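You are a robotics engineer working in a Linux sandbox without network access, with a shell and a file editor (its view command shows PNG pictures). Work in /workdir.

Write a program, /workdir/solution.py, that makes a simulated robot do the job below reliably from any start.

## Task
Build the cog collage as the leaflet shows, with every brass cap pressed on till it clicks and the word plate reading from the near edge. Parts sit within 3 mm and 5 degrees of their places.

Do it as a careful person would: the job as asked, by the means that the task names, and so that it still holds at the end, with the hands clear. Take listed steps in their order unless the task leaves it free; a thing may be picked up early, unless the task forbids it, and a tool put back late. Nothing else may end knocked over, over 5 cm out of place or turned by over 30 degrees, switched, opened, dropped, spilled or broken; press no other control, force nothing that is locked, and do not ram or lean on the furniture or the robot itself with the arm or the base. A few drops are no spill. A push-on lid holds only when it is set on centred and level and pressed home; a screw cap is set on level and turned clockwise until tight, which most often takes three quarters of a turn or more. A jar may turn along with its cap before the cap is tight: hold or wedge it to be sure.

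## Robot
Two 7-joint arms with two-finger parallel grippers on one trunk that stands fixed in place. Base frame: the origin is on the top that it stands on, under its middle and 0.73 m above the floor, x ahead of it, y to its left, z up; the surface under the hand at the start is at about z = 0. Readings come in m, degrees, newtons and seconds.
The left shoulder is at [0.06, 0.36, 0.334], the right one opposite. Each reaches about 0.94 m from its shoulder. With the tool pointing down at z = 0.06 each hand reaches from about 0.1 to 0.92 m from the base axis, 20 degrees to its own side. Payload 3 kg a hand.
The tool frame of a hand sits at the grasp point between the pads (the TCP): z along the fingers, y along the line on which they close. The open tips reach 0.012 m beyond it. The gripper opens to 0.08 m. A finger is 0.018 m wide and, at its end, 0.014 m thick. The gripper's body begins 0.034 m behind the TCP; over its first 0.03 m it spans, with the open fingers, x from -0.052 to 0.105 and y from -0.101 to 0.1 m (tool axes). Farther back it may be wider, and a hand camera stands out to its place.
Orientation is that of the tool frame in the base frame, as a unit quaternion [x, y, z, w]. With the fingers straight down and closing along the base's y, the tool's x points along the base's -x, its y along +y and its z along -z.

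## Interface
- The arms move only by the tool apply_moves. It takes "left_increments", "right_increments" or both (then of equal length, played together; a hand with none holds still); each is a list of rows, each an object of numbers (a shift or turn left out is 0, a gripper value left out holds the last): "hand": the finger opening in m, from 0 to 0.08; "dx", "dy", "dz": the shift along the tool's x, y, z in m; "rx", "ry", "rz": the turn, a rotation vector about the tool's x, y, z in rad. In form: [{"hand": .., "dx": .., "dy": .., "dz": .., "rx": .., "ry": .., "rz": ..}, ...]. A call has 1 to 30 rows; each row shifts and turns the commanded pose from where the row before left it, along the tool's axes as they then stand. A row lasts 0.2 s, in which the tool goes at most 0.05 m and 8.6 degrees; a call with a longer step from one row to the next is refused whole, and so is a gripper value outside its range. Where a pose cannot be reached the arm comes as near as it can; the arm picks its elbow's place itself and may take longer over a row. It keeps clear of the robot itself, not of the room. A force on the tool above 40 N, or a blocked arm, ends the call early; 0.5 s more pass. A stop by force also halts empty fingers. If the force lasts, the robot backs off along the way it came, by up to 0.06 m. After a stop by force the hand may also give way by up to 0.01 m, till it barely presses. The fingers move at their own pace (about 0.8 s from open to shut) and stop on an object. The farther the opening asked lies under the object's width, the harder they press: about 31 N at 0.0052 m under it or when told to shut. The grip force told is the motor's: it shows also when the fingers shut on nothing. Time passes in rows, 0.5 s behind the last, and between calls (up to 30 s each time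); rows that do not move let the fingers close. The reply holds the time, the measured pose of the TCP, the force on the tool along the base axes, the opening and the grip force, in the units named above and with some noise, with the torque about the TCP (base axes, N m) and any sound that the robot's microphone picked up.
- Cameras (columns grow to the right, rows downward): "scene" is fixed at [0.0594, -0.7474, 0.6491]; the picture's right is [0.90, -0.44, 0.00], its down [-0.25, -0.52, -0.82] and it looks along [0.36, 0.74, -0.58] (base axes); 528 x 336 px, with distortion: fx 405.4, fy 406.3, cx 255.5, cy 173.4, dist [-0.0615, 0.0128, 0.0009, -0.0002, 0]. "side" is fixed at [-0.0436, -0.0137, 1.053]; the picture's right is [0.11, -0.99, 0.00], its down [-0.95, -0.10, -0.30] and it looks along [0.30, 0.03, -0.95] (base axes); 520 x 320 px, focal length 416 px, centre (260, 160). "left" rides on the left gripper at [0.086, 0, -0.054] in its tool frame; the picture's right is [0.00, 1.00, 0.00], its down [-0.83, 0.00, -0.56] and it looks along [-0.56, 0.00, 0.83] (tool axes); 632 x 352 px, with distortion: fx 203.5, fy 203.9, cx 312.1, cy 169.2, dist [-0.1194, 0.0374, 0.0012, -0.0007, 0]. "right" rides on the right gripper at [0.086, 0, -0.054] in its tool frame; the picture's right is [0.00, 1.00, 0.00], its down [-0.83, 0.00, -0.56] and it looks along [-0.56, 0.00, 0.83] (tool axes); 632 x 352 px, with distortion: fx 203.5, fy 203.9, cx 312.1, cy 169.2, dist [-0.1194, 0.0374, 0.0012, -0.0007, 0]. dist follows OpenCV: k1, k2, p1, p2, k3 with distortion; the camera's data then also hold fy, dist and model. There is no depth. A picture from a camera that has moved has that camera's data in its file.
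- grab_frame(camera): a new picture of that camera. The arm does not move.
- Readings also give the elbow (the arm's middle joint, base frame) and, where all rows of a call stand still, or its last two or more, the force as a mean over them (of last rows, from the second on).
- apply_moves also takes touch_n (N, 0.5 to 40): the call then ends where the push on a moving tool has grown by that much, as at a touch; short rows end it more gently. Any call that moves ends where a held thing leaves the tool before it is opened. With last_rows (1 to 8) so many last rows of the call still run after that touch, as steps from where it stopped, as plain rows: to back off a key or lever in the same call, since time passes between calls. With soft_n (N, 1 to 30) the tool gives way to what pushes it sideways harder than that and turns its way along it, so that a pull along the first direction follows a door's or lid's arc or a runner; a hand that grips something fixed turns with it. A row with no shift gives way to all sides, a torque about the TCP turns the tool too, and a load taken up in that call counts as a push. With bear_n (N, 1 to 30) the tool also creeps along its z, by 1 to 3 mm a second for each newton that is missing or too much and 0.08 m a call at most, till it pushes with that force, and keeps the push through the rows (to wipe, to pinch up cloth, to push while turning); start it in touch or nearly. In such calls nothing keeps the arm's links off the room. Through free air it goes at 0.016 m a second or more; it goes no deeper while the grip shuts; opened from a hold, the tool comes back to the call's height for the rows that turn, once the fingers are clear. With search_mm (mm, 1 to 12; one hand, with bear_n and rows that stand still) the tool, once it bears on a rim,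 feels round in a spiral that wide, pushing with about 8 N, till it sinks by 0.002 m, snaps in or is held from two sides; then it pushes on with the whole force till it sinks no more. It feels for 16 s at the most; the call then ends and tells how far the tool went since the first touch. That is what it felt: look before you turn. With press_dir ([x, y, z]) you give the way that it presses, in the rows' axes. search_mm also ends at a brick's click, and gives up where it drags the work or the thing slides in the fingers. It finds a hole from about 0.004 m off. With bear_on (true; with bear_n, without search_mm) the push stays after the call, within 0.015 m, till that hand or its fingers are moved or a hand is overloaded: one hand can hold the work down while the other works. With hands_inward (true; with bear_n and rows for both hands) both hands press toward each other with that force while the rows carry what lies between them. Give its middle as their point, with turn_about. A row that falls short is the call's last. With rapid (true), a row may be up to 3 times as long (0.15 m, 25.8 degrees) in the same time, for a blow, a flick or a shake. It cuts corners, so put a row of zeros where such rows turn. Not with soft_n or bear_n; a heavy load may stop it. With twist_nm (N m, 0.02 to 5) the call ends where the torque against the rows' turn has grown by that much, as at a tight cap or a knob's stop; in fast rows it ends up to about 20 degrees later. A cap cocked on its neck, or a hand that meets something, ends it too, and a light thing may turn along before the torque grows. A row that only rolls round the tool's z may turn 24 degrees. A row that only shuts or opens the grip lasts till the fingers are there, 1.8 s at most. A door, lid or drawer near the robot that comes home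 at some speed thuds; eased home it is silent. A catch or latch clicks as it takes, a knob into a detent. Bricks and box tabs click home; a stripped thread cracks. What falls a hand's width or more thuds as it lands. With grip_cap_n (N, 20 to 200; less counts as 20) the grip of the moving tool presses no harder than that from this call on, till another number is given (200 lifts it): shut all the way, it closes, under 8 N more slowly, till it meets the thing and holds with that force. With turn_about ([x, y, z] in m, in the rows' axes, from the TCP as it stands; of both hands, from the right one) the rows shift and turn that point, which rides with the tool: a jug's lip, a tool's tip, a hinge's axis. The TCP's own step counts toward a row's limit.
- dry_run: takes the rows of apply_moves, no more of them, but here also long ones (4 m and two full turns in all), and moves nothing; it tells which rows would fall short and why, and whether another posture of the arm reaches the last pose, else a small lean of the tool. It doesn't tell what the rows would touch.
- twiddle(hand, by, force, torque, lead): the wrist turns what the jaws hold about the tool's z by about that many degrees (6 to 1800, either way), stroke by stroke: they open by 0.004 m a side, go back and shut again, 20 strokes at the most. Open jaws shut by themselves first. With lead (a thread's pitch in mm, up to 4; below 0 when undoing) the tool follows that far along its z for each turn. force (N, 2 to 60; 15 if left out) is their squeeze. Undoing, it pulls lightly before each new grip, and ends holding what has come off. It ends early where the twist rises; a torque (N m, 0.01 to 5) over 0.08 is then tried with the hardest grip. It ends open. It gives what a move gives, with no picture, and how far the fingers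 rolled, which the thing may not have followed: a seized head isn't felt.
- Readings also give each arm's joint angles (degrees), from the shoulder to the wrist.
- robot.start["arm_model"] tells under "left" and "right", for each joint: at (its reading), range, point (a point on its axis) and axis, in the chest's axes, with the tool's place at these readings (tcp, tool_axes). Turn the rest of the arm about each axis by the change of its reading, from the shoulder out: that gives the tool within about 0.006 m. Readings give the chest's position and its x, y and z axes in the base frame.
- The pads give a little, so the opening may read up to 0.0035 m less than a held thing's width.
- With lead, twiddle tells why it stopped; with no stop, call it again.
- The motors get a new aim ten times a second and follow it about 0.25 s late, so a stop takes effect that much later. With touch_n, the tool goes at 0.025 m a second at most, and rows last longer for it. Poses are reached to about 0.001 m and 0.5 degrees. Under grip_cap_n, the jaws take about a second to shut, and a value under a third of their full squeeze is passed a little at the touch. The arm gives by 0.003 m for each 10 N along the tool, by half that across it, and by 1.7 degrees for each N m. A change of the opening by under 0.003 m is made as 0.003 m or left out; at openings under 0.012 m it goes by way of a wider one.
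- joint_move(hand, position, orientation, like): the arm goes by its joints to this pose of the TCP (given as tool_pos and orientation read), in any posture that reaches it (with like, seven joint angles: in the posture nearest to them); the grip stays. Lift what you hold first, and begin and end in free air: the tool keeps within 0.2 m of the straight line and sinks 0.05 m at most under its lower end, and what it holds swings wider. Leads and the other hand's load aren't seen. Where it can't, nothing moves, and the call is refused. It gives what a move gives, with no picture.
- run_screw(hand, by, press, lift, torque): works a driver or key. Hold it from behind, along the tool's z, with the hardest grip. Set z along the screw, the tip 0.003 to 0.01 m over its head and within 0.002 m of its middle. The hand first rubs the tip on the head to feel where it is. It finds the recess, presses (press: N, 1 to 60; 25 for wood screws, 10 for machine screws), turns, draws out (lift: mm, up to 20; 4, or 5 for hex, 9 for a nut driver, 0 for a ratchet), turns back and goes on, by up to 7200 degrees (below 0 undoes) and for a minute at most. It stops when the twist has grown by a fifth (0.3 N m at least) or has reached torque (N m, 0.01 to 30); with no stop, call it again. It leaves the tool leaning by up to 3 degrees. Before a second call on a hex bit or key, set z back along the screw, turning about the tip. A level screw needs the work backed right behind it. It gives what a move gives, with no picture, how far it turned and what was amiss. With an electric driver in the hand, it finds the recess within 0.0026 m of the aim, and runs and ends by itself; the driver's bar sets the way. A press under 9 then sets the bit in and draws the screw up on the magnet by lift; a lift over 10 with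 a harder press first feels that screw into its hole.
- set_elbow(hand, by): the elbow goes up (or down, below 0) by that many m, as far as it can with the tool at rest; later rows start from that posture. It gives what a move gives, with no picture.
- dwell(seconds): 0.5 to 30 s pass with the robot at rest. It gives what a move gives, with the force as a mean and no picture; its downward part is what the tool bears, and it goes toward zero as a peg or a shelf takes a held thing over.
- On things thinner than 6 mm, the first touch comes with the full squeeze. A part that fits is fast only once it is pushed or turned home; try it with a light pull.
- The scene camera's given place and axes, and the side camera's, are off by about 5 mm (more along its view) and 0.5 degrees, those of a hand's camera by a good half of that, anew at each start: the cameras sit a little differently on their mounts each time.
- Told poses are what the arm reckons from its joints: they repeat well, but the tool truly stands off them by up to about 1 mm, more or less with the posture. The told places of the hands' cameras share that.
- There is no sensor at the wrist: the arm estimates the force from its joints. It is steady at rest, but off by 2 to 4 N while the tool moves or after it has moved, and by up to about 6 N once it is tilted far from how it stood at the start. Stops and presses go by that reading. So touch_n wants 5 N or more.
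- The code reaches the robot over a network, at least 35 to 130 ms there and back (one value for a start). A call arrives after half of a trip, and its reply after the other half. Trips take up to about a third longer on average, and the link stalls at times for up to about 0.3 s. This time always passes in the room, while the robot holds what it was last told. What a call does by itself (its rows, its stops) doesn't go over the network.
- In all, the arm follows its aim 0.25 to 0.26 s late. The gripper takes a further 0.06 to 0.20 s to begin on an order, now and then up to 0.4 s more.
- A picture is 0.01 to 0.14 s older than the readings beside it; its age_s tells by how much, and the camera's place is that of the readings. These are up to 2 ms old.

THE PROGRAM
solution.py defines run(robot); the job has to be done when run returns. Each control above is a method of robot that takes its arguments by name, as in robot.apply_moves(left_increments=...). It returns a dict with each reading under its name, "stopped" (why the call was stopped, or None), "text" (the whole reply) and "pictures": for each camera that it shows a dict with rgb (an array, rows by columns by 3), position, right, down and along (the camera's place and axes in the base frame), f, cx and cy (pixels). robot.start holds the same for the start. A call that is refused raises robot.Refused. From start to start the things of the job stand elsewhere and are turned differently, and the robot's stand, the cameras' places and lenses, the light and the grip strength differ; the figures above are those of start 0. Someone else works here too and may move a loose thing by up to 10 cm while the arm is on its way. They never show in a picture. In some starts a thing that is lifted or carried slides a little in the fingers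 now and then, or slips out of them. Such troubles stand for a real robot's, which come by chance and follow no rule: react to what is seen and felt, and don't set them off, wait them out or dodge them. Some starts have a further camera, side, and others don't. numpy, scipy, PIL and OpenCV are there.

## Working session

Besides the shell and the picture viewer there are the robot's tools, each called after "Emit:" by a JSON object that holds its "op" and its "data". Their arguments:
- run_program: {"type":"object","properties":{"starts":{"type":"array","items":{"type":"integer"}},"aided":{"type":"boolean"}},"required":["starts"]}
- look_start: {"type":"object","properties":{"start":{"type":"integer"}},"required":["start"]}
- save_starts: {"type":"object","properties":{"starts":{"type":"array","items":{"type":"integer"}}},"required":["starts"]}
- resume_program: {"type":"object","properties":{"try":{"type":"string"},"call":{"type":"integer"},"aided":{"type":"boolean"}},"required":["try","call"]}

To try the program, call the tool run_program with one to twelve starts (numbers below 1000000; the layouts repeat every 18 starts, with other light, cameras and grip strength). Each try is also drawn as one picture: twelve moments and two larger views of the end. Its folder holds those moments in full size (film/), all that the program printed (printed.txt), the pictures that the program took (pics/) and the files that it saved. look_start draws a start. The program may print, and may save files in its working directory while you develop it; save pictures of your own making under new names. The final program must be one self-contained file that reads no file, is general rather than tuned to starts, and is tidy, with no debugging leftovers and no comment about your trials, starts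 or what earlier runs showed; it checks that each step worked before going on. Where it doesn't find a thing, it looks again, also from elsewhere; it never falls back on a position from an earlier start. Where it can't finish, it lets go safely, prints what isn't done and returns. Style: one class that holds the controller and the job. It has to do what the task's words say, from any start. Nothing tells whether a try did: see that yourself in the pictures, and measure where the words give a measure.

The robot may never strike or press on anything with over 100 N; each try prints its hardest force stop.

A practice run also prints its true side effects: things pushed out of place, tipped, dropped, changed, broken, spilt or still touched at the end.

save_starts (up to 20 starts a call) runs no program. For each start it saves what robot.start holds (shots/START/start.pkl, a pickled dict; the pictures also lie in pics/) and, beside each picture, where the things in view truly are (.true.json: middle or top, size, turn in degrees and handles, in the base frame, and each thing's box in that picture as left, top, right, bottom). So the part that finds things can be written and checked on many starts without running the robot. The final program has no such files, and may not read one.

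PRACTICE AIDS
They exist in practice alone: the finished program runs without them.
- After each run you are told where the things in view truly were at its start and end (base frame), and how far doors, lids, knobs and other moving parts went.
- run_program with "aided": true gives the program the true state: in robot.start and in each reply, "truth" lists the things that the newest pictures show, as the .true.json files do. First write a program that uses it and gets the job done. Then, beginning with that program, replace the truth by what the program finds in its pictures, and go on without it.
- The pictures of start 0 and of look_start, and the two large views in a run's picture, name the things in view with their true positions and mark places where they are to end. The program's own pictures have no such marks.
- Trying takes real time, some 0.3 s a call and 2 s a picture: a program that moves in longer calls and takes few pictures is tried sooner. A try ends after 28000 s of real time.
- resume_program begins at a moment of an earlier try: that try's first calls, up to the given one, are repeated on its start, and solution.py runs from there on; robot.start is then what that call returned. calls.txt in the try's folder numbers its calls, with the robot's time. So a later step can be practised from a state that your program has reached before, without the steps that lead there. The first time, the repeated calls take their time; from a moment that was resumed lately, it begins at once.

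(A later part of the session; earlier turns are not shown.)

```bash
cd /workdir && cat src/f_plan.py src/g_move.py
```

```text
    # ---------------------------------------------------------------- planning

    def map_terrain(self):
        """The height map of what is fixed: table, mat, board with its brackets and posts, leaflet."""
        x, y, _ = np.moveaxis(carry(np.linalg.inv(self.frame), MAP), -1, 0)
        beyond = np.abs([x, y]) - BOARD_SIZE[:2, None, None] / 2
        brackets = ((beyond > -0.03) & (beyond < 9 * MM)).all(0) * self.frame[2, 3]
        leaflet = np.clip((x - self.mat[1, 0] - 0.008) * LEAFLET_SLOPE, 0, LEAFLET_HEIGHT)
        self.terrain = np.float32(np.max([self.ground(MAP), brackets, leaflet * (np.abs(y) < LEAFLET_WIDTH / 2)], 0))
        for post in POSTS.values():
            self.terrain[np.hypot(x - post[0], y - post[1]) < 3 * MM] = self.frame[2, 3] + post[2]

    def relief(self, without=None):
        """Height maps of all that stands about, with a tight, a loose and a wide margin."""
        heights = self.terrain.copy()
        bodies = [(seat.kind, self.seat_pose(seat)) for seat in self.seats(True)]
        for kind, place in bodies + [(part.kind, part.pose) for part in self.loose if part is not without]:
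            points = carry(place, kind.solid)
            np.maximum.at(heights, cells(points), points[:, 2])
        wide = np.maximum(cv2.dilate(heights, np.ones((31, 31))) + 0.012, 0.045)
        for shoulder in SHOULDER.values():
            for radius, height in ((75, 0.14), (60, 0.5)):
                cv2.circle(heights, [int(index) for index in cells(shoulder)[::-1]], radius, height, -1)
        tight, loose = [cv2.dilate(heights, cv2.getStructuringElement(cv2.MORPH_ELLIPSE, (size, size))) for size in (4, 11)]
        return Record(tight=tight + 0.5 * MM, loose=loose + 0.5 * MM, wide=wide)

    def polar(self, places):
        """Tool poses as the flange's reach and bearing from the shoulder, height, twist, pitch and roll."""
        x, y, _ = (places[:, :3, 3] - FLANGE * places[:, :3, 2] - SHOULDER[self.hand]).T
        bearing = np.degrees(np.arctan2(y, x))
        spin, pitch, roll = Rotation.from_matrix(DOWN @ places[:, :3, :3]).as_euler("ZYX", degrees=True).T
        twist = wrap(45 * SIDE[self.hand] - spin - bearing)
        return np.stack([np.hypot(x, y), bearing, places[:, 2, 3], twist, pitch, roll], 1)

    def from_polar(self, values):
        reach, bearing, height, twist, pitch, roll = values.T
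        axes = orient(twist + bearing - 45 * SIDE[self.hand], pitch, roll)
        position = SHOULDER[self.hand] + turn("z", bearing)[..., 0] * reach[:, None] + FLANGE * axes[..., 2]
        return pose(np.c_[position[:, :2], height], axes)

    def strain(self, places):
        """A cost for how near the arm comes to its limits at and just above each tool pose; infinite beyond."""
        along = places[:, :3, 2]
        flange = places[:, :3, 3] - FLANGE * along - SHOULDER[self.hand]
        flange = np.array([flange, flange + UP * np.maximum(0.085 - places[:, 2:3, 3], 0)])
        outward = unit(flange - along * (flange * along).sum(-1, keepdims=True))
        wrist = np.linalg.norm(flange - 0.088 * outward, axis=-1)
        near, far, twist = wrist.min(0), wrist.max(0), np.abs(self.polar(places)[:, 3])
        cost = 12 * ramp(near, 0.27, 0.215) ** 2 + 3 * ramp(far, 0.66, 0.715) + 2 * ramp(twist, 100, 155)
        return np.where((near > 0.215) & (far < 0.715) & (twist < 155), cost, np.inf)

    def route(self, start, goal, points, relief):
        """Tool poses that rise from start, swing round the shoulder over everything and sink to goal."""
        corners = self.polar(np.array([start, start, goal, goal]))
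        if np.abs(corners[0] - corners[3])[[1, 3, 4, 5]].max() > 10:
            corners[1:3, 0] = np.maximum(corners[1:3, 0], 0.33)
        legs = [corners[:1]]
        for first, last in zip(corners, corners[1:]):
            reach, bearing, height, twist, pitch, roll = last - first
            count = max(np.hypot(reach, height) / 0.03, abs(bearing) / 3.5, np.linalg.norm([twist + bearing, pitch, roll]) / 7.5)
            legs.append(np.linspace(first, last, int(np.ceil(count)) + 1)[1:])
        path = self.from_polar(np.vstack(legs))
        heights = path[:, 2, 3] + np.maximum([overlap(relief.wide, place, points) for place in path], 0)
        heights = np.max([heights, np.r_[heights[1:], 0], np.r_[0, heights[:-1]]], 0)
        path[:, 2, 3] = np.minimum(np.maximum.accumulate(heights), np.maximum.accumulate(heights[::-1])[::-1])
        return [path[0], *path, goal]

    def reachable(self, stations, points, relief):
        """Asks the robot whether the arm can go to these tool poses one after the other."""
        path = []
        for start, goal in zip([self.aim[self.hand], *stations], stations):
            route = self.route(start, goal, points, relief)
            path += [route[index] for index in np.linspace(0, len(route) - 1, 30 // len(stations)).round().astype(int)]
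        try:
            return "every row is in reach" in self.robot.dry_run(**{self.hand + "_increments": self.rows(path)})["text"]
        except self.robot.Refused:
            return False

    def choose(self, options, cost, openings, relief, limit=np.inf):
        """The cheapest option, a series of tool poses, that is clear of everything and in reach; or None."""
        strain = self.strain(options.reshape(-1, 4, 4)).reshape(len(options), -1)
        cost = np.where(strain.max(1) < limit, cost + strain.sum(1), np.inf)
        for failed in self.failed:
            cost += 5 * (np.abs(options - failed).max((2, 3)).min(1) < 0.2) * (np.abs(options - failed)[..., 3].max(2).min(1) < 0.015)
        twists = np.c_[np.full(len(options), self.polar(self.aim[self.hand][None])[0, 3]),
                       self.polar(options.reshape(-1, 4, 4))[:, 3].reshape(len(options), -1)]
        cost = np.add.outer([0, 2.5], cost + np.abs(np.diff(twists)).sum(1) / 200)
        bodies = [hand_points(opening) for opening in openings]
        refused, known = [], {}

        def clear(margin, station, place):
            key = margin, station, place.round(4).tobytes()
            if key not in known:
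                known[key] = overlap((relief.loose, relief.tight)[margin], place, bodies[station]) < 0
            return known[key]

        for index in np.argsort(cost, None)[:np.isfinite(cost).sum()]:
            margin, which = divmod(index, len(options))
            option = options[which]
            if not all(clear(margin, *station) for station in enumerate(option)):
                continue
            if any(np.abs(option - other).max() < 0.2 for other in refused):
                continue
            if self.reachable(option, bodies[0], relief):
                return option
            refused.append(option)
            if len(refused) == 25:
                break
        return None

    def grasps(self, part):
        """Tool poses that take hold of a part, and a cost for each."""
        kind, axes = part.kind, part.pose[:3, :3]
        yaws, shifts, floor = np.arange(0, 360, 15), [0], kind.floor
        if kind is PLATE:
            yaws, shifts = [0, 180], np.arange(-30, 31, 10) * MM
        elif kind.shape == "peg":
            floor, shifts = (kind.solid @ axes[2]).min(), (0, -4.5 * MM, 4.5 * MM)
            if abs(axes[2, 2]) < 0.99:
                yaws = [0, 90, 180, 270] if abs(axes[2, 2]) < 0.1 else [0, 180]
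            axes = turn("z", np.degrees(np.arctan2(axes[1, 2], axes[0, 2])))
        yaw, pitch, shift, gap = np.array(list(product(yaws, PITCHES, shifts, (2 * MM, 3.5 * MM, 5.2 * MM)))).T
        tool = orient(yaw, pitch)
        height = floor + gap - 5 * MM * tool[:, 2, 2] + 9 * MM * np.abs(tool[:, 2, 0])
        bite = turn("z", yaw)[..., 0] * shift[:, None] + UP * height[:, None]
        places = pose(part.pose[:3, 3], axes) @ pose(bite - 7 * MM * tool[..., 2], tool)
        return places, np.abs(pitch) / 6 + np.abs(shift) / (0.03 if kind is PLATE else 0.001) + gap / 0.003

    def plan_fitting(self, part, seat, relief):
        """Tool poses to take a part and to leave it on its seat, or None."""
        kind = part.kind
        picks, cost = self.grasps(part)
        count = {"peg": 24, "plate": 1}.get(kind.shape) or np.gcd(kind.teeth, kind.spokes)
        ends = self.seat_pose(seat) @ pose([0, 0, 0], turn("z", np.arange(count) * 360 / count))
        puts = ends[:, None] @ np.linalg.inv(part.pose) @ picks
        options = np.stack([np.broadcast_to(picks, puts.shape), puts], 2)
        upright = (puts[..., 2, 2] < -np.cos(np.radians(21))) & (np.abs(puts[..., 2, 1]) < 0.05)
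        if not upright.any():
            return None
        cost = cost + np.degrees(np.arccos(np.clip(-puts[..., 2, 2], -1, 1))) / 10
        return self.choose(options[upright], cost[upright], (kind.width + 8 * MM, kind.width + 5 * MM), relief, 6)

    def free_spot(self, near, relief):
        """A place on the mat with room all round, well within the working hand's reach."""
        level = self.frame[2, 3] - BOARD_SIZE[2]
        room = cv2.distanceTransform(np.uint8(np.abs(relief.tight - level) < 2 * MM), cv2.DIST_L2, 5) * MM
        reach = np.linalg.norm((MAP - SHOULDER[self.hand])[..., :2], axis=-1)
        worth = np.minimum(room, 0.07) - 0.3 * np.maximum(np.abs(reach - 0.4) - 0.07, 0) - 0.03 * np.linalg.norm(MAP - near, axis=-1)
        return MAP.reshape(-1, 3)[worth.argmax()] + UP * level

    def plan_shifting(self, part, relief):
        """Tool poses to take a part and to set it down in the open, as nearly upright as can be; or None."""
        kind = part.kind
        picks, cost = self.grasps(part)
        spot = self.free_spot(part.pose[:3, 3], relief)
        yaw, pitch, fall = np.array(list(product(np.arange(0, 360, 30), PITCHES, (0.5 * MM, 3 * MM)))).T
        held = np.linalg.inv(picks) @ part.pose
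        ends = pose([0, 0, 0], orient(yaw, pitch))[:, None] @ held
        lowest = (ends[..., 2, :3] @ (kind.outline if kind.holes else -UP[None] * kind.half).T).min(-1)
        ends[..., :3, 3] = spot + UP * (fall[:, None] - lowest)[..., None]
        tilt = np.degrees(np.arccos(np.clip(alignment(kind, ends[..., :3, 2], UP), -1, 1)))
        options = np.stack([np.broadcast_to(picks, ends.shape), ends @ np.linalg.inv(held)], 2)
        useful = tilt < (tilt.min() + 75 if kind.holes else 1)
        cost = cost + tilt / 2 + fall[:, None] / 0.002 + (kind is PLATE) * 4 * ends[..., :3, 0] @ self.frame[:3, 1]
        return self.choose(options[useful], cost[useful], (kind.width + 8 * MM, kind.width + 5 * MM), relief)

    def plan_pushing(self, part, relief):
        """Tool poses that push a part to where the fingers have room, and take it there; or None."""
        kind, middle = part.kind, part.pose[:3, 3]
        if part.pose[2, 2] < 0.99:
            return None
        picks, pick_cost = self.grasps(part)
        picks, pick_cost = picks[picks[:, 2, 2] < -0.99], pick_cost[picks[:, 2, 2] < -0.99]
        facing = np.degrees(np.arctan2(part.pose[1, 1], part.pose[0, 1]))
        options, cost = [], []
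        for heading, way in product(facing + np.arange(0, 360, 180 if kind is PLATE else 30), np.arange(8, 65, 4) * MM):
            ahead = turn("z", heading)[:, 0]
            if abs(overlap(relief.tight, shifted(part.pose, ahead * way), kind.solid)) > 3 * MM:
                continue
            for flip, pitch in product((0, 180), PITCHES):
                tool = orient(heading + flip, pitch)
                tips = FINGER[FINGER[:, 2] > 0] @ tool.T
                touch = middle + ahead * ((kind.solid @ part.pose[:3, :3].T @ ahead).min() - (tips @ ahead).max())
                touch[2] = middle[2] - kind.half + 2 * MM - tips[:, 2].min()
                push = pose([touch - ahead * 3 * MM, touch + ahead * way], tool)
                options += [[*push, pick] for pick in shifted(picks, ahead * way)]
                cost += list(pick_cost + abs(pitch) / 10 + way / 0.05)
        if not options:
            return None
        return self.choose(np.array(options), np.array(cost), (kind.radius, kind.radius, kind.width + 8 * MM), relief)

    # ---------------------------------------------------------------- moving

    def rows(self, path):
        """The steps from the commanded pose along a path."""
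        steps = np.linalg.inv([self.aim[self.hand], *path[:-1]]) @ path
        values = np.c_[steps[:, :3, 3], Rotation.from_matrix(steps[:, :3, :3]).as_rotvec()]
        return [dict(zip(("dx", "dy", "dz", "rx", "ry", "rz"), row)) for row in values.tolist()]

    def command(self, rows, **options):
        """Plays rows on the working hand; True if nothing stopped them."""
        self.state = self.robot.apply_moves(**{self.hand + "_increments": rows}, **options)
        self.snapped |= "snap" in self.state["text"].partition("heard:")[2]
        return not self.state["stopped"]

    def follow(self, path, stride=0.045, **options):
        """Moves the tool through the poses; True if nothing stopped it."""
        fine = []
        for start, goal in zip([self.aim[self.hand], *path], path):
            fine += list(between(start, goal, stride, 8.4))
        for first in range(0, len(fine), 30):
            stretch = fine[first:first + 30]
            arrived = self.command(self.rows(stretch), **options)
            self.aim[self.hand] = tool = self.tool(self.hand)
            if not arrived:
                return False
            if np.abs(tool - stretch[-1])[:3, 3].max() < 1.5 * MM and np.abs(tool - stretch[-1]).max() < 0.02:
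                self.aim[self.hand] = between(tool, stretch[-1], count=2)[0]
        return True

    def settle(self, goal, tolerance=0.7 * MM):
        """Corrects what is left of the way to goal; True if the tool is about there."""
        for _ in range(3):
            if np.abs(self.tool(self.hand) - goal)[:3, 3].max() < tolerance:
                break
            if not self.follow([goal], 0.025):
                return False
        return np.abs(self.tool(self.hand) - goal)[:3, 3].max() < 2 * tolerance + MM

    def travel(self, goal, relief=None):
        """Takes the tool over everything to goal; True if it got there."""
        points = hand_points(self.opening())
        if self.held:
            points = np.vstack([points, carry(self.held.pose, self.held.kind.solid[::7])])
        path = self.route(self.aim[self.hand], goal, points, relief or self.relief())
        return self.follow(path[:-1]) and self.settle(path[-2], 2 * MM) and self.settle(goal, 2 * MM)

    def grip(self, opening):
        self.command([{"hand": float(min(opening, 0.08))}])

    def bear(self, force, **options):
        """Presses straight down, at rest."""
        self.command([{"dz": 0.0}] * 5, bear_n=force, press_dir=(-self.tool(self.hand)[2, :3]).tolist(), **options)
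        self.aim[self.hand] = self.tool(self.hand)

    def contorted(self):
        return abs(self.state[self.hand + "_joint angles"][2]) > 55

    def park(self):
        """Takes the working hand out to its own side, clear of the work, with the elbow up."""
        hand, side = self.hand, SIDE[self.hand]
        rest = pose([0.4, 0.62 * side, 0.32], orient(35 * side))
        self.travel(rest)
        if self.contorted() and self.tool(hand)[2, 3] > 0.25:
            with suppress(self.robot.Refused):
                self.state = self.robot.joint_move(
                    hand=hand, position=rest[:3, 3].tolist(), like=[35 * side, 10, 0, 130, 0, 40, 0],
                    orientation=Rotation.from_matrix(rest[:3, :3]).as_quat().tolist())
                self.aim[hand] = self.tool(hand)

    def work_with(self, hand):
        if self.hand != hand or self.contorted():
            self.park()
        self.hand = hand
```

```bash
cd /workdir && cat src/h_job.py src/z_dev.py
```

```text
    # ---------------------------------------------------------------- looking

    def sweep(self, reach):
        """Pictures from above of the working hand's half of the table."""
        side = SIDE[self.hand]
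        self.grip(0.08)
        views = []
        for y in (0.5, 0.32, 0.14):
            self.travel(pose([reach + 0.02 * (y > 0.4), y * side, 0.3], orient(-90 * side, 34)))
            views.append(self.photo())
        return views

    def study_board(self, rough, overview):
        """Calibrates the working hand's camera on the board and finds the posts; True if that worked."""
        side = SIDE[self.hand]
        views = []
        for x, y, yaw, pitch, distance in ((0, 0, 170, 0, 0.2), (0.03, 0.04, 110, 10, 0.16), (0, -0.04, 50, 0, 0.2),
                                           (-0.02, -0.05, 0, 30, 0.18), (-0.02, 0.05, 0, 30, 0.18), (0, 0, -60, 0, 0.2)):
            place = aimed(rough[:3, 3] + [x, y * side, 0], orient(-yaw * side, pitch), distance)
            if np.isfinite(self.strain(place[None])[0]) and self.travel(place):
                views.append(self.photo())
        views += [view for view in overview if view.hand == self.hand][1:]
        board = self.calibrate(views, rough)
        board = board if board is None else self.find_posts(views, board)
        if board is None:
            return False
        self.board[self.hand] = board
        for view in overview:
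            view.camera = view.told @ self.mount[view.hand]
        return True

    def get_bearings(self):
        """Finds the board, the mat and the loose parts; True if the board was found."""
        self.hand = "right"
        for reach in (0.38, 0.42, 0.35):
            views = []
            for hand in SIDE:
                self.work_with(hand)
                views += self.sweep(reach)
            self.frame = self.find_board(views)
            if self.frame is None:
                continue
            self.mat = self.find_mat(views)
            self.map_terrain()
            rough, found = self.frame, []
            for view in views:
                self.balance(view)
            for hand in ("right", "left"):
                self.work_with(hand)
                found.append(self.study_board(rough, views))
            if all(found):
                self.frame = between(*self.board.values(), count=2)[0]
                self.mat = self.find_mat(views)
                self.map_terrain()
                self.loose = self.spot_parts(views)
                return True
        return False

    def look_again(self, reach):
        """Finds the loose parts anew, with both hands."""
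        views = []
        for hand in sorted(SIDE, key=lambda hand: hand != self.hand):
            self.work_with(hand)
            views += self.sweep(reach)
        self.loose = self.spot_parts(views)

    def look_at(self, target, earlier):
        """A close picture of a point from another side than the earlier ones, or None."""
        yaw, pitch, distance = np.array(list(product(np.arange(0, 360, 15), (-15, -4, 10, 22, 34), (0.14, 0.17, 0.21)))).T
        places = aimed(target, orient(yaw, pitch), distance)
        cost = np.abs(pitch + 4) / 15 + distance / 0.03
        for view in earlier:
            cost += 6 * ramp(places[:, :3, :3] @ CAMERA[:3, 2] @ view.told[:3, 2], 0.45, 1.0)
        relief = self.relief()
        relief.tight = np.maximum(relief.loose, relief.wide - 0.01)
        relief.loose = np.maximum(relief.loose, relief.wide)
        option = self.choose(places[:, None], cost, [self.opening()], relief)
        if option is None:
            return None
        if not self.travel(option[0], relief):
            self.failed.append(option[0])
        return self.photo()

    def inspect(self, part):
        """Measures a loose part from close by; False if it isn't there, None if this hand can't see it."""
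        self.grip(0.08)
        views, found = [], None
        while len(views) < 4 and not (found and found.lead > 0.15):
            view = self.look_at(part.pose[:3, 3], views)
            if view is None:
                break
            views.append(view)
            if len(views) > 1:
                found = self.identify(part, views)
                if found.each.min() < 0.3:
                    return False
                part.kind, part.pose = found.kind, found.pose
        return found and True

    def sees(self, kind, place):
        """Whether a new picture shows such a part at this pose."""
        return self.scorer(kind, [self.photo()], place[:3, 3])(place[None])[0, 0] > 0.3

    # ---------------------------------------------------------------- handling

    def holding(self):
        return 6 * MM < self.opening() < self.held.kind.width + 2 * MM and abs(self.opening() - self.held.width) < 2 * MM

    def above(self, goal):
        return self.tool(self.hand)[2, 3] - goal[2, 3]

    def descend(self, goal):
        """Lowers the tool gently until it touches; returns how far above goal it ended."""
        self.follow([goal], 3 * MM, touch_n=6)
        return self.above(goal)

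    def take(self, part, pick):
        """Grips a part and lifts it; True if it came along."""
        near = shifted(pick, 0.022 * unit(UP - pick[2, 1] * pick[:3, 1]))
        if self.travel(shifted(pick, UP * 0.055)) and self.sees(part.kind, part.pose):
            self.grip(part.kind.width + 8 * MM)
            if self.follow([near], touch_n=8) and self.settle(near) and self.descend(pick) < 2.5 * MM:
                self.grip(0)
                self.held = Record(kind=part.kind, pose=np.linalg.inv(self.tool(self.hand)) @ part.pose, width=self.opening())
                self.held.pose[1, 3] = 0
                if self.holding() and self.follow([near], 0.015) and self.holding():
                    self.loose = [other for other in self.loose if other is not part]
                    return True
        self.failed.append(pick)
        self.let_go()
        return False

    def let_go(self):
        """Opens the fingers a little and draws them up."""
        if self.held:
            self.grip(max(self.opening() + 6 * MM, self.held.kind.width))
            self.held = None
        self.settle(shifted(self.tool(self.hand), UP * 0.03), 2 * MM)

    def put_down(self, goal=None):
        """Sets down what the fingers hold, on a free part of the mat; False if they have lost it."""
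        relief, held = self.relief(), self.held
        if goal is None:
            place = self.aim[self.hand] @ held.pose
            foot = [*place[:2, 3], carry(place, held.kind.solid)[:, 2].min()]
            goal = shifted(self.aim[self.hand], self.free_spot(place[:3, 3], relief) - foot)
        if self.opening() > 5 * MM:
            self.travel(shifted(goal, UP * 0.015), relief)
            self.descend(shifted(self.aim[self.hand], -UP * (self.above(goal) + MM)))
        there = self.opening() > 5 * MM
        if there:
            self.loose.append(Record(kind=held.kind, pose=self.tool(self.hand) @ held.pose, score=1.0, hand=None))
        self.let_go()
        return there

    def fit_on(self, seat, put):
        """Lowers the held part over its post, feeling for it if need be; True if it went on."""
        put = shifted(put, self.seat_pose(seat)[:3, 3] - (put @ self.held.pose)[:3, 3])
        over = shifted(put, UP * (POSTS[seat.posts[0]][2] - seat.level + 5 * MM))
        self.snapped = False
        if not self.travel(over):
            return False
        for width in (4, 7):
            if not (self.settle(over) and self.holding()):
                return False
            self.descend(shifted(put, -UP * MM))
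            if seat.kind is CAP:
                self.bear(12)
                if not self.snapped and self.above(put) > 4 * MM:
                    self.bear(12, search_mm=width)
                if not self.snapped and self.above(put) < 4 * MM:
                    self.bear(22)
            elif self.above(put) > 2 * MM:
                self.bear(8, search_mm=width)
            if self.snapped or self.above(put) < 4 * MM:
                return self.holding()
        return False

    def push(self, part, start, end):
        self.grip(part.kind.radius)
        if self.travel(shifted(start, UP * 0.025)) and self.descend(start) < 2.5 * MM:
            self.follow([end], touch_n=12)
            way = self.tool(self.hand)[:3, 3] - start[:3, 3]
            part.pose = shifted(part.pose, way - 3 * MM * unit(way))
            self.follow([shifted(self.aim[self.hand], -3 * MM * unit(way))])
        self.let_go()

    def handle(self, part, step):
        """Fits a part, or makes it easier to take; False if the parts have to be looked for again."""
        found = self.inspect(part)
        if found is False:
            self.doubts.append(part)
            return False
        seats = [seat for seat in step if seat.kind is part.kind and not seat.done]
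        if not seats:
            return False
        seat = max(seats, key=lambda seat: SIDE[self.hand] * self.seat_pose(seat)[1, 3])
        relief = self.relief(without=part)
        if found and (plan := self.plan_fitting(part, seat, relief)) is not None:
            if self.take(part, plan[0]):
                if not self.fit_on(seat, plan[1]):
                    return self.put_down()
                self.let_go()
                seat.done = True
                self.travel(shifted(plan[1], UP * 0.055))
                self.sees(seat.kind, self.seat_pose(seat))
        elif found and (plan := self.plan_shifting(part, relief)) is not None:
            if self.take(part, plan[0]):
                return self.put_down(plan[1])
        elif found and (plan := self.plan_pushing(part, relief)) is not None:
            self.push(part, *plan[:2])
        else:
            part.hand = "left" if self.hand == "right" else "right"
        return True

    # ---------------------------------------------------------------- the job

    def nearer_hand(self, part):
        return part.hand or ("left" if part.pose[1, 3] > self.frame[1, 3] else "right")

    def do_step(self, step):
        """Fills the seats of one of the leaflet's steps; True if all are filled."""
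        for attempt in range(8 + 3 * len(step)):
            families = [seat.kind.family for seat in step if not seat.done]
            if not families:
                break
            parts = [part for part in self.loose if part.kind.family in families]
            if parts:
                part = max(parts, key=lambda part: part.score + 0.3 * (self.nearer_hand(part) == self.hand))
                self.work_with(self.nearer_hand(part))
            if not parts or not self.handle(part, step):
                self.look_again((0.38, 0.42, 0.35)[attempt % 3])
        return all(seat.done for seat in step)

    def run(self):
        if self.get_bearings():
            all(self.do_step(step) for step in self.steps)
        self.park()
        for seat in self.seats(False):
            print(f"Not done: the {seat.kind.name} is not on the {' and '.join(seat.posts)} post.")


def run(robot):
    with warnings.catch_warnings():
        warnings.simplefilter("ignore", RuntimeWarning)
        CogCollage(robot).run()


# ---- development logging (not part of the final program)
import pickle, time, traceback
np.set_printoptions(suppress=True, linewidth=250, precision=2)
LOG = open('log.txt', 'w'); DEPTH = [0]; SHOTS = []; EVENTS = []; TRUTH = [[]]
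def log(*a):
    LOG.write('  ' * DEPTH[0] + ' '.join(str(x) for x in a) + '\n'); LOG.flush()
def fmt(x):
    if isinstance(x, np.ndarray) and x.shape == (4, 4):
        if x[2, 2] < -0.3:
            e = Rotation.from_matrix(DOWN @ x[:3, :3]).as_euler('ZYX', degrees=True) * [-1, 1, 1]
            return 'T(%.1f %.1f %.1f|%.0f %.0f %.0f)' % (*x[:3, 3] * 1000, *e)
        return 'P(%.1f %.1f %.1f|yaw%.0f tilt%.0f)' % (*x[:3, 3] * 1000, np.degrees(np.arctan2(x[1, 0], x[0, 0])), np.degrees(np.arccos(np.clip(x[2, 2], -1, 1))))
    if isinstance(x, np.ndarray) and x.ndim == 3: return '[' + ' '.join(fmt(y) for y in x[:3]) + ']'
    if isinstance(x, np.ndarray): return str(x.round(3)) if x.size < 9 else ''
    if isinstance(x, Record):
        if hasattr(x, 'told'): return 'v%d' % x.n
        if hasattr(x, 'posts'): return 'seat:' + x.posts[0]
        if hasattr(x, 'pose'): return x.kind.name + fmt(x.pose) + ''.join(' %s%s' % (k[0], np.round(getattr(x, k), 2)) for k in ('score', 'lead', 'each') if hasattr(x, k))
        return getattr(x, 'name', '')
    if isinstance(x, list): return '[' + ', '.join(fmt(y) for y in x) + ']'
    if isinstance(x, float): return '%.4f' % x
    return str(x)
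def true_of(kind, p, truth):
    key = {'cap': 'cap', 'spacer': 'spacer', 'word plate': 'plate'}.get(kind.family, kind.family)
    T = [t for t in truth or [] if 'centre' in t and key in t['name']]
    if not T: return ''
    t = min(T, key=lambda t: np.linalg.norm(t['centre'] - p[:3, 3]))
    per = 360 if kind is PLATE else 360 / np.gcd(kind.teeth, kind.spokes) if kind.shape == 'cog' else 1e-6
    return 'TRUE %s err%s tilt%d dyaw%.0f' % (t['name'].split()[0], ((p[:3, 3] - t['centre']) * 1000).round(1), t['tilt'], wrap(np.degrees(np.arctan2(p[1, 0], p[0, 0])) - t['yaw'], per))
class Spy:
    def __init__(s, r): s.r = r; s.start = r.start; s.Refused = r.Refused; s.n = s.t = s.stops = 0
    def grab_frame(s, **k):
        s.n += 1; s.last = s.r.grab_frame(**k); TRUTH[0] = s.last.get('truth'); return s.last
    def dry_run(s, **k):
        s.n += 1; r = s.r.dry_run(**k)
        if 'every row is in reach' not in r['text']: log('DRY', r['text'][:230].replace('\n', ' '))
        return r
    def joint_move(s, **k):
        s.n += 1; r = s.r.joint_move(**k); log('#%d JOINT' % s.n, r[k['hand'] + '_joint angles'], r['stopped'] or ''); return r
    def apply_moves(s, **k):
        if s.t > 1700 or s.stops > 2: raise RuntimeError('dev guard')
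        s.n += 1; r = s.r.apply_moves(**k); h = 'left' if 'left_increments' in k else 'right'
        extra = [l for l in r['text'].split('\n') if not l.startswith(('left_', 'right_', 'time_s', 'chest', 'left joints', 'right joints', 'stopped'))]
        s.t = r['time_s']; s.stops += 'its limit' in (r['stopped'] or ''); extra = [e[:150] for e in extra if not e.startswith('stops so far')]
        T = pose(r[h + '_tool_pos'], Rotation.from_quat(r[h + '_orientation']).as_matrix())
        log('#%d' % s.n, h[0], len(k[h + '_increments']), {a: b for a, b in k.items() if 'incr' not in a and a != 'press_dir'} or '', fmt(T), 'o%.1f' % (r[h + '_opening'] * 1000), 'F', r[h + '_contact_force'], 'q3,4', r[h + '_joint angles'][2:4], 't', r['time_s'], ('touch' if 'as much as was asked' in r['stopped'] else 'sank' if 'it sank' in r['stopped'] else 'STOP ' + r['stopped'][:130]) if r['stopped'] else '', extra or '')
        return r
def traced(name):
    f = getattr(CogCollage, name)
    def g(self, *a, **k):
        t = time.time(); log('>', name, *[fmt(x) for x in a if not (name == 'handle' and isinstance(x, list))]); DEPTH[0] += 1
        if name == 'identify': EVENTS.append((a[0].kind.name, a[0].pose.copy(), [v.n for v in a[1]]))
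        if name == 'spot_parts': EVENTS.append(('spot', [s.done for st in self.steps for s in st], [v.n for v in a[0]]))
        try: r = f(self, *a, **k)
        finally: DEPTH[0] -= 1
        if name == 'spot_parts':
            for p in r: log('   ', fmt(p), true_of(p.kind, p.pose, sum((SHOTS[v.n]['truth'] or [] for v in a[0]), [])))
        else: log('<', name, fmt(r), true_of(r.kind, r.pose, TRUTH[0]) if name == 'identify' else '', '%.1fs' % (time.time() - t))
        return r
    setattr(CogCollage, name, g)
for name in 'find_board find_mat calibrate find_posts spot_parts identify inspect plan_fitting plan_shifting plan_pushing take fit_on put_down push handle look_again'.split():
    if hasattr(CogCollage, name): traced(name)
_photo = CogCollage.photo
def photo(self, *a, **k):
    v = _photo(self, *a, **k); v.n = len(SHOTS); pic = dict(self.robot.last['pictures'][self.hand])
    pic['rgb'] = cv2.imencode('.png', pic['rgb'])[1]
    SHOTS.append(dict(cam=self.hand, pic=pic, truth=TRUTH[0], call=self.robot.n, read={k: x for k, x in self.state.items() if k not in ('pictures', 'truth')},
                      held=self.held and (self.held.kind.name, self.held.pose.copy()), done=[s.done for st in self.steps for s in st]))
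    log('photo v%d' % v.n, ('held ' + true_of(self.held.kind, self.tool(self.hand) @ self.held.pose, TRUTH[0])) if self.held else '')
    return v
CogCollage.photo = photo
def sees(self, kind, place):
    v = self.scorer(kind, [self.photo()], place[:3, 3])(place[None])[0, 0]; log('sees', kind.name, '%.2f' % v, true_of(kind, place, TRUTH[0])); return v > 0.3
CogCollage.sees = sees
_settle = CogCollage.descend
def descend(self, goal):
    if self.held and EXTRA: self.photo()
    return _settle(self, goal)
CogCollage.descend = descend
EXTRA = True
def run(robot):
    warnings.simplefilter('ignore'); t = time.time()
    job = CogCollage(Spy(robot))
    try: job.run()
    except Exception: log(traceback.format_exc()); print(traceback.format_exc()[-600:])
    pickle.dump(dict(shots=SHOTS, events=EVENTS, setup=(job.board, job.mount, job.bare, job.mat, job.grey, job.frame)), open('dump.pkl', 'wb'))
    print('real %.0fs cpu %.0fs sim %.0fs calls %d pics %d' % (time.time() - t, time.process_time(), job.state['time_s'], job.robot.n, len(SHOTS)))
```

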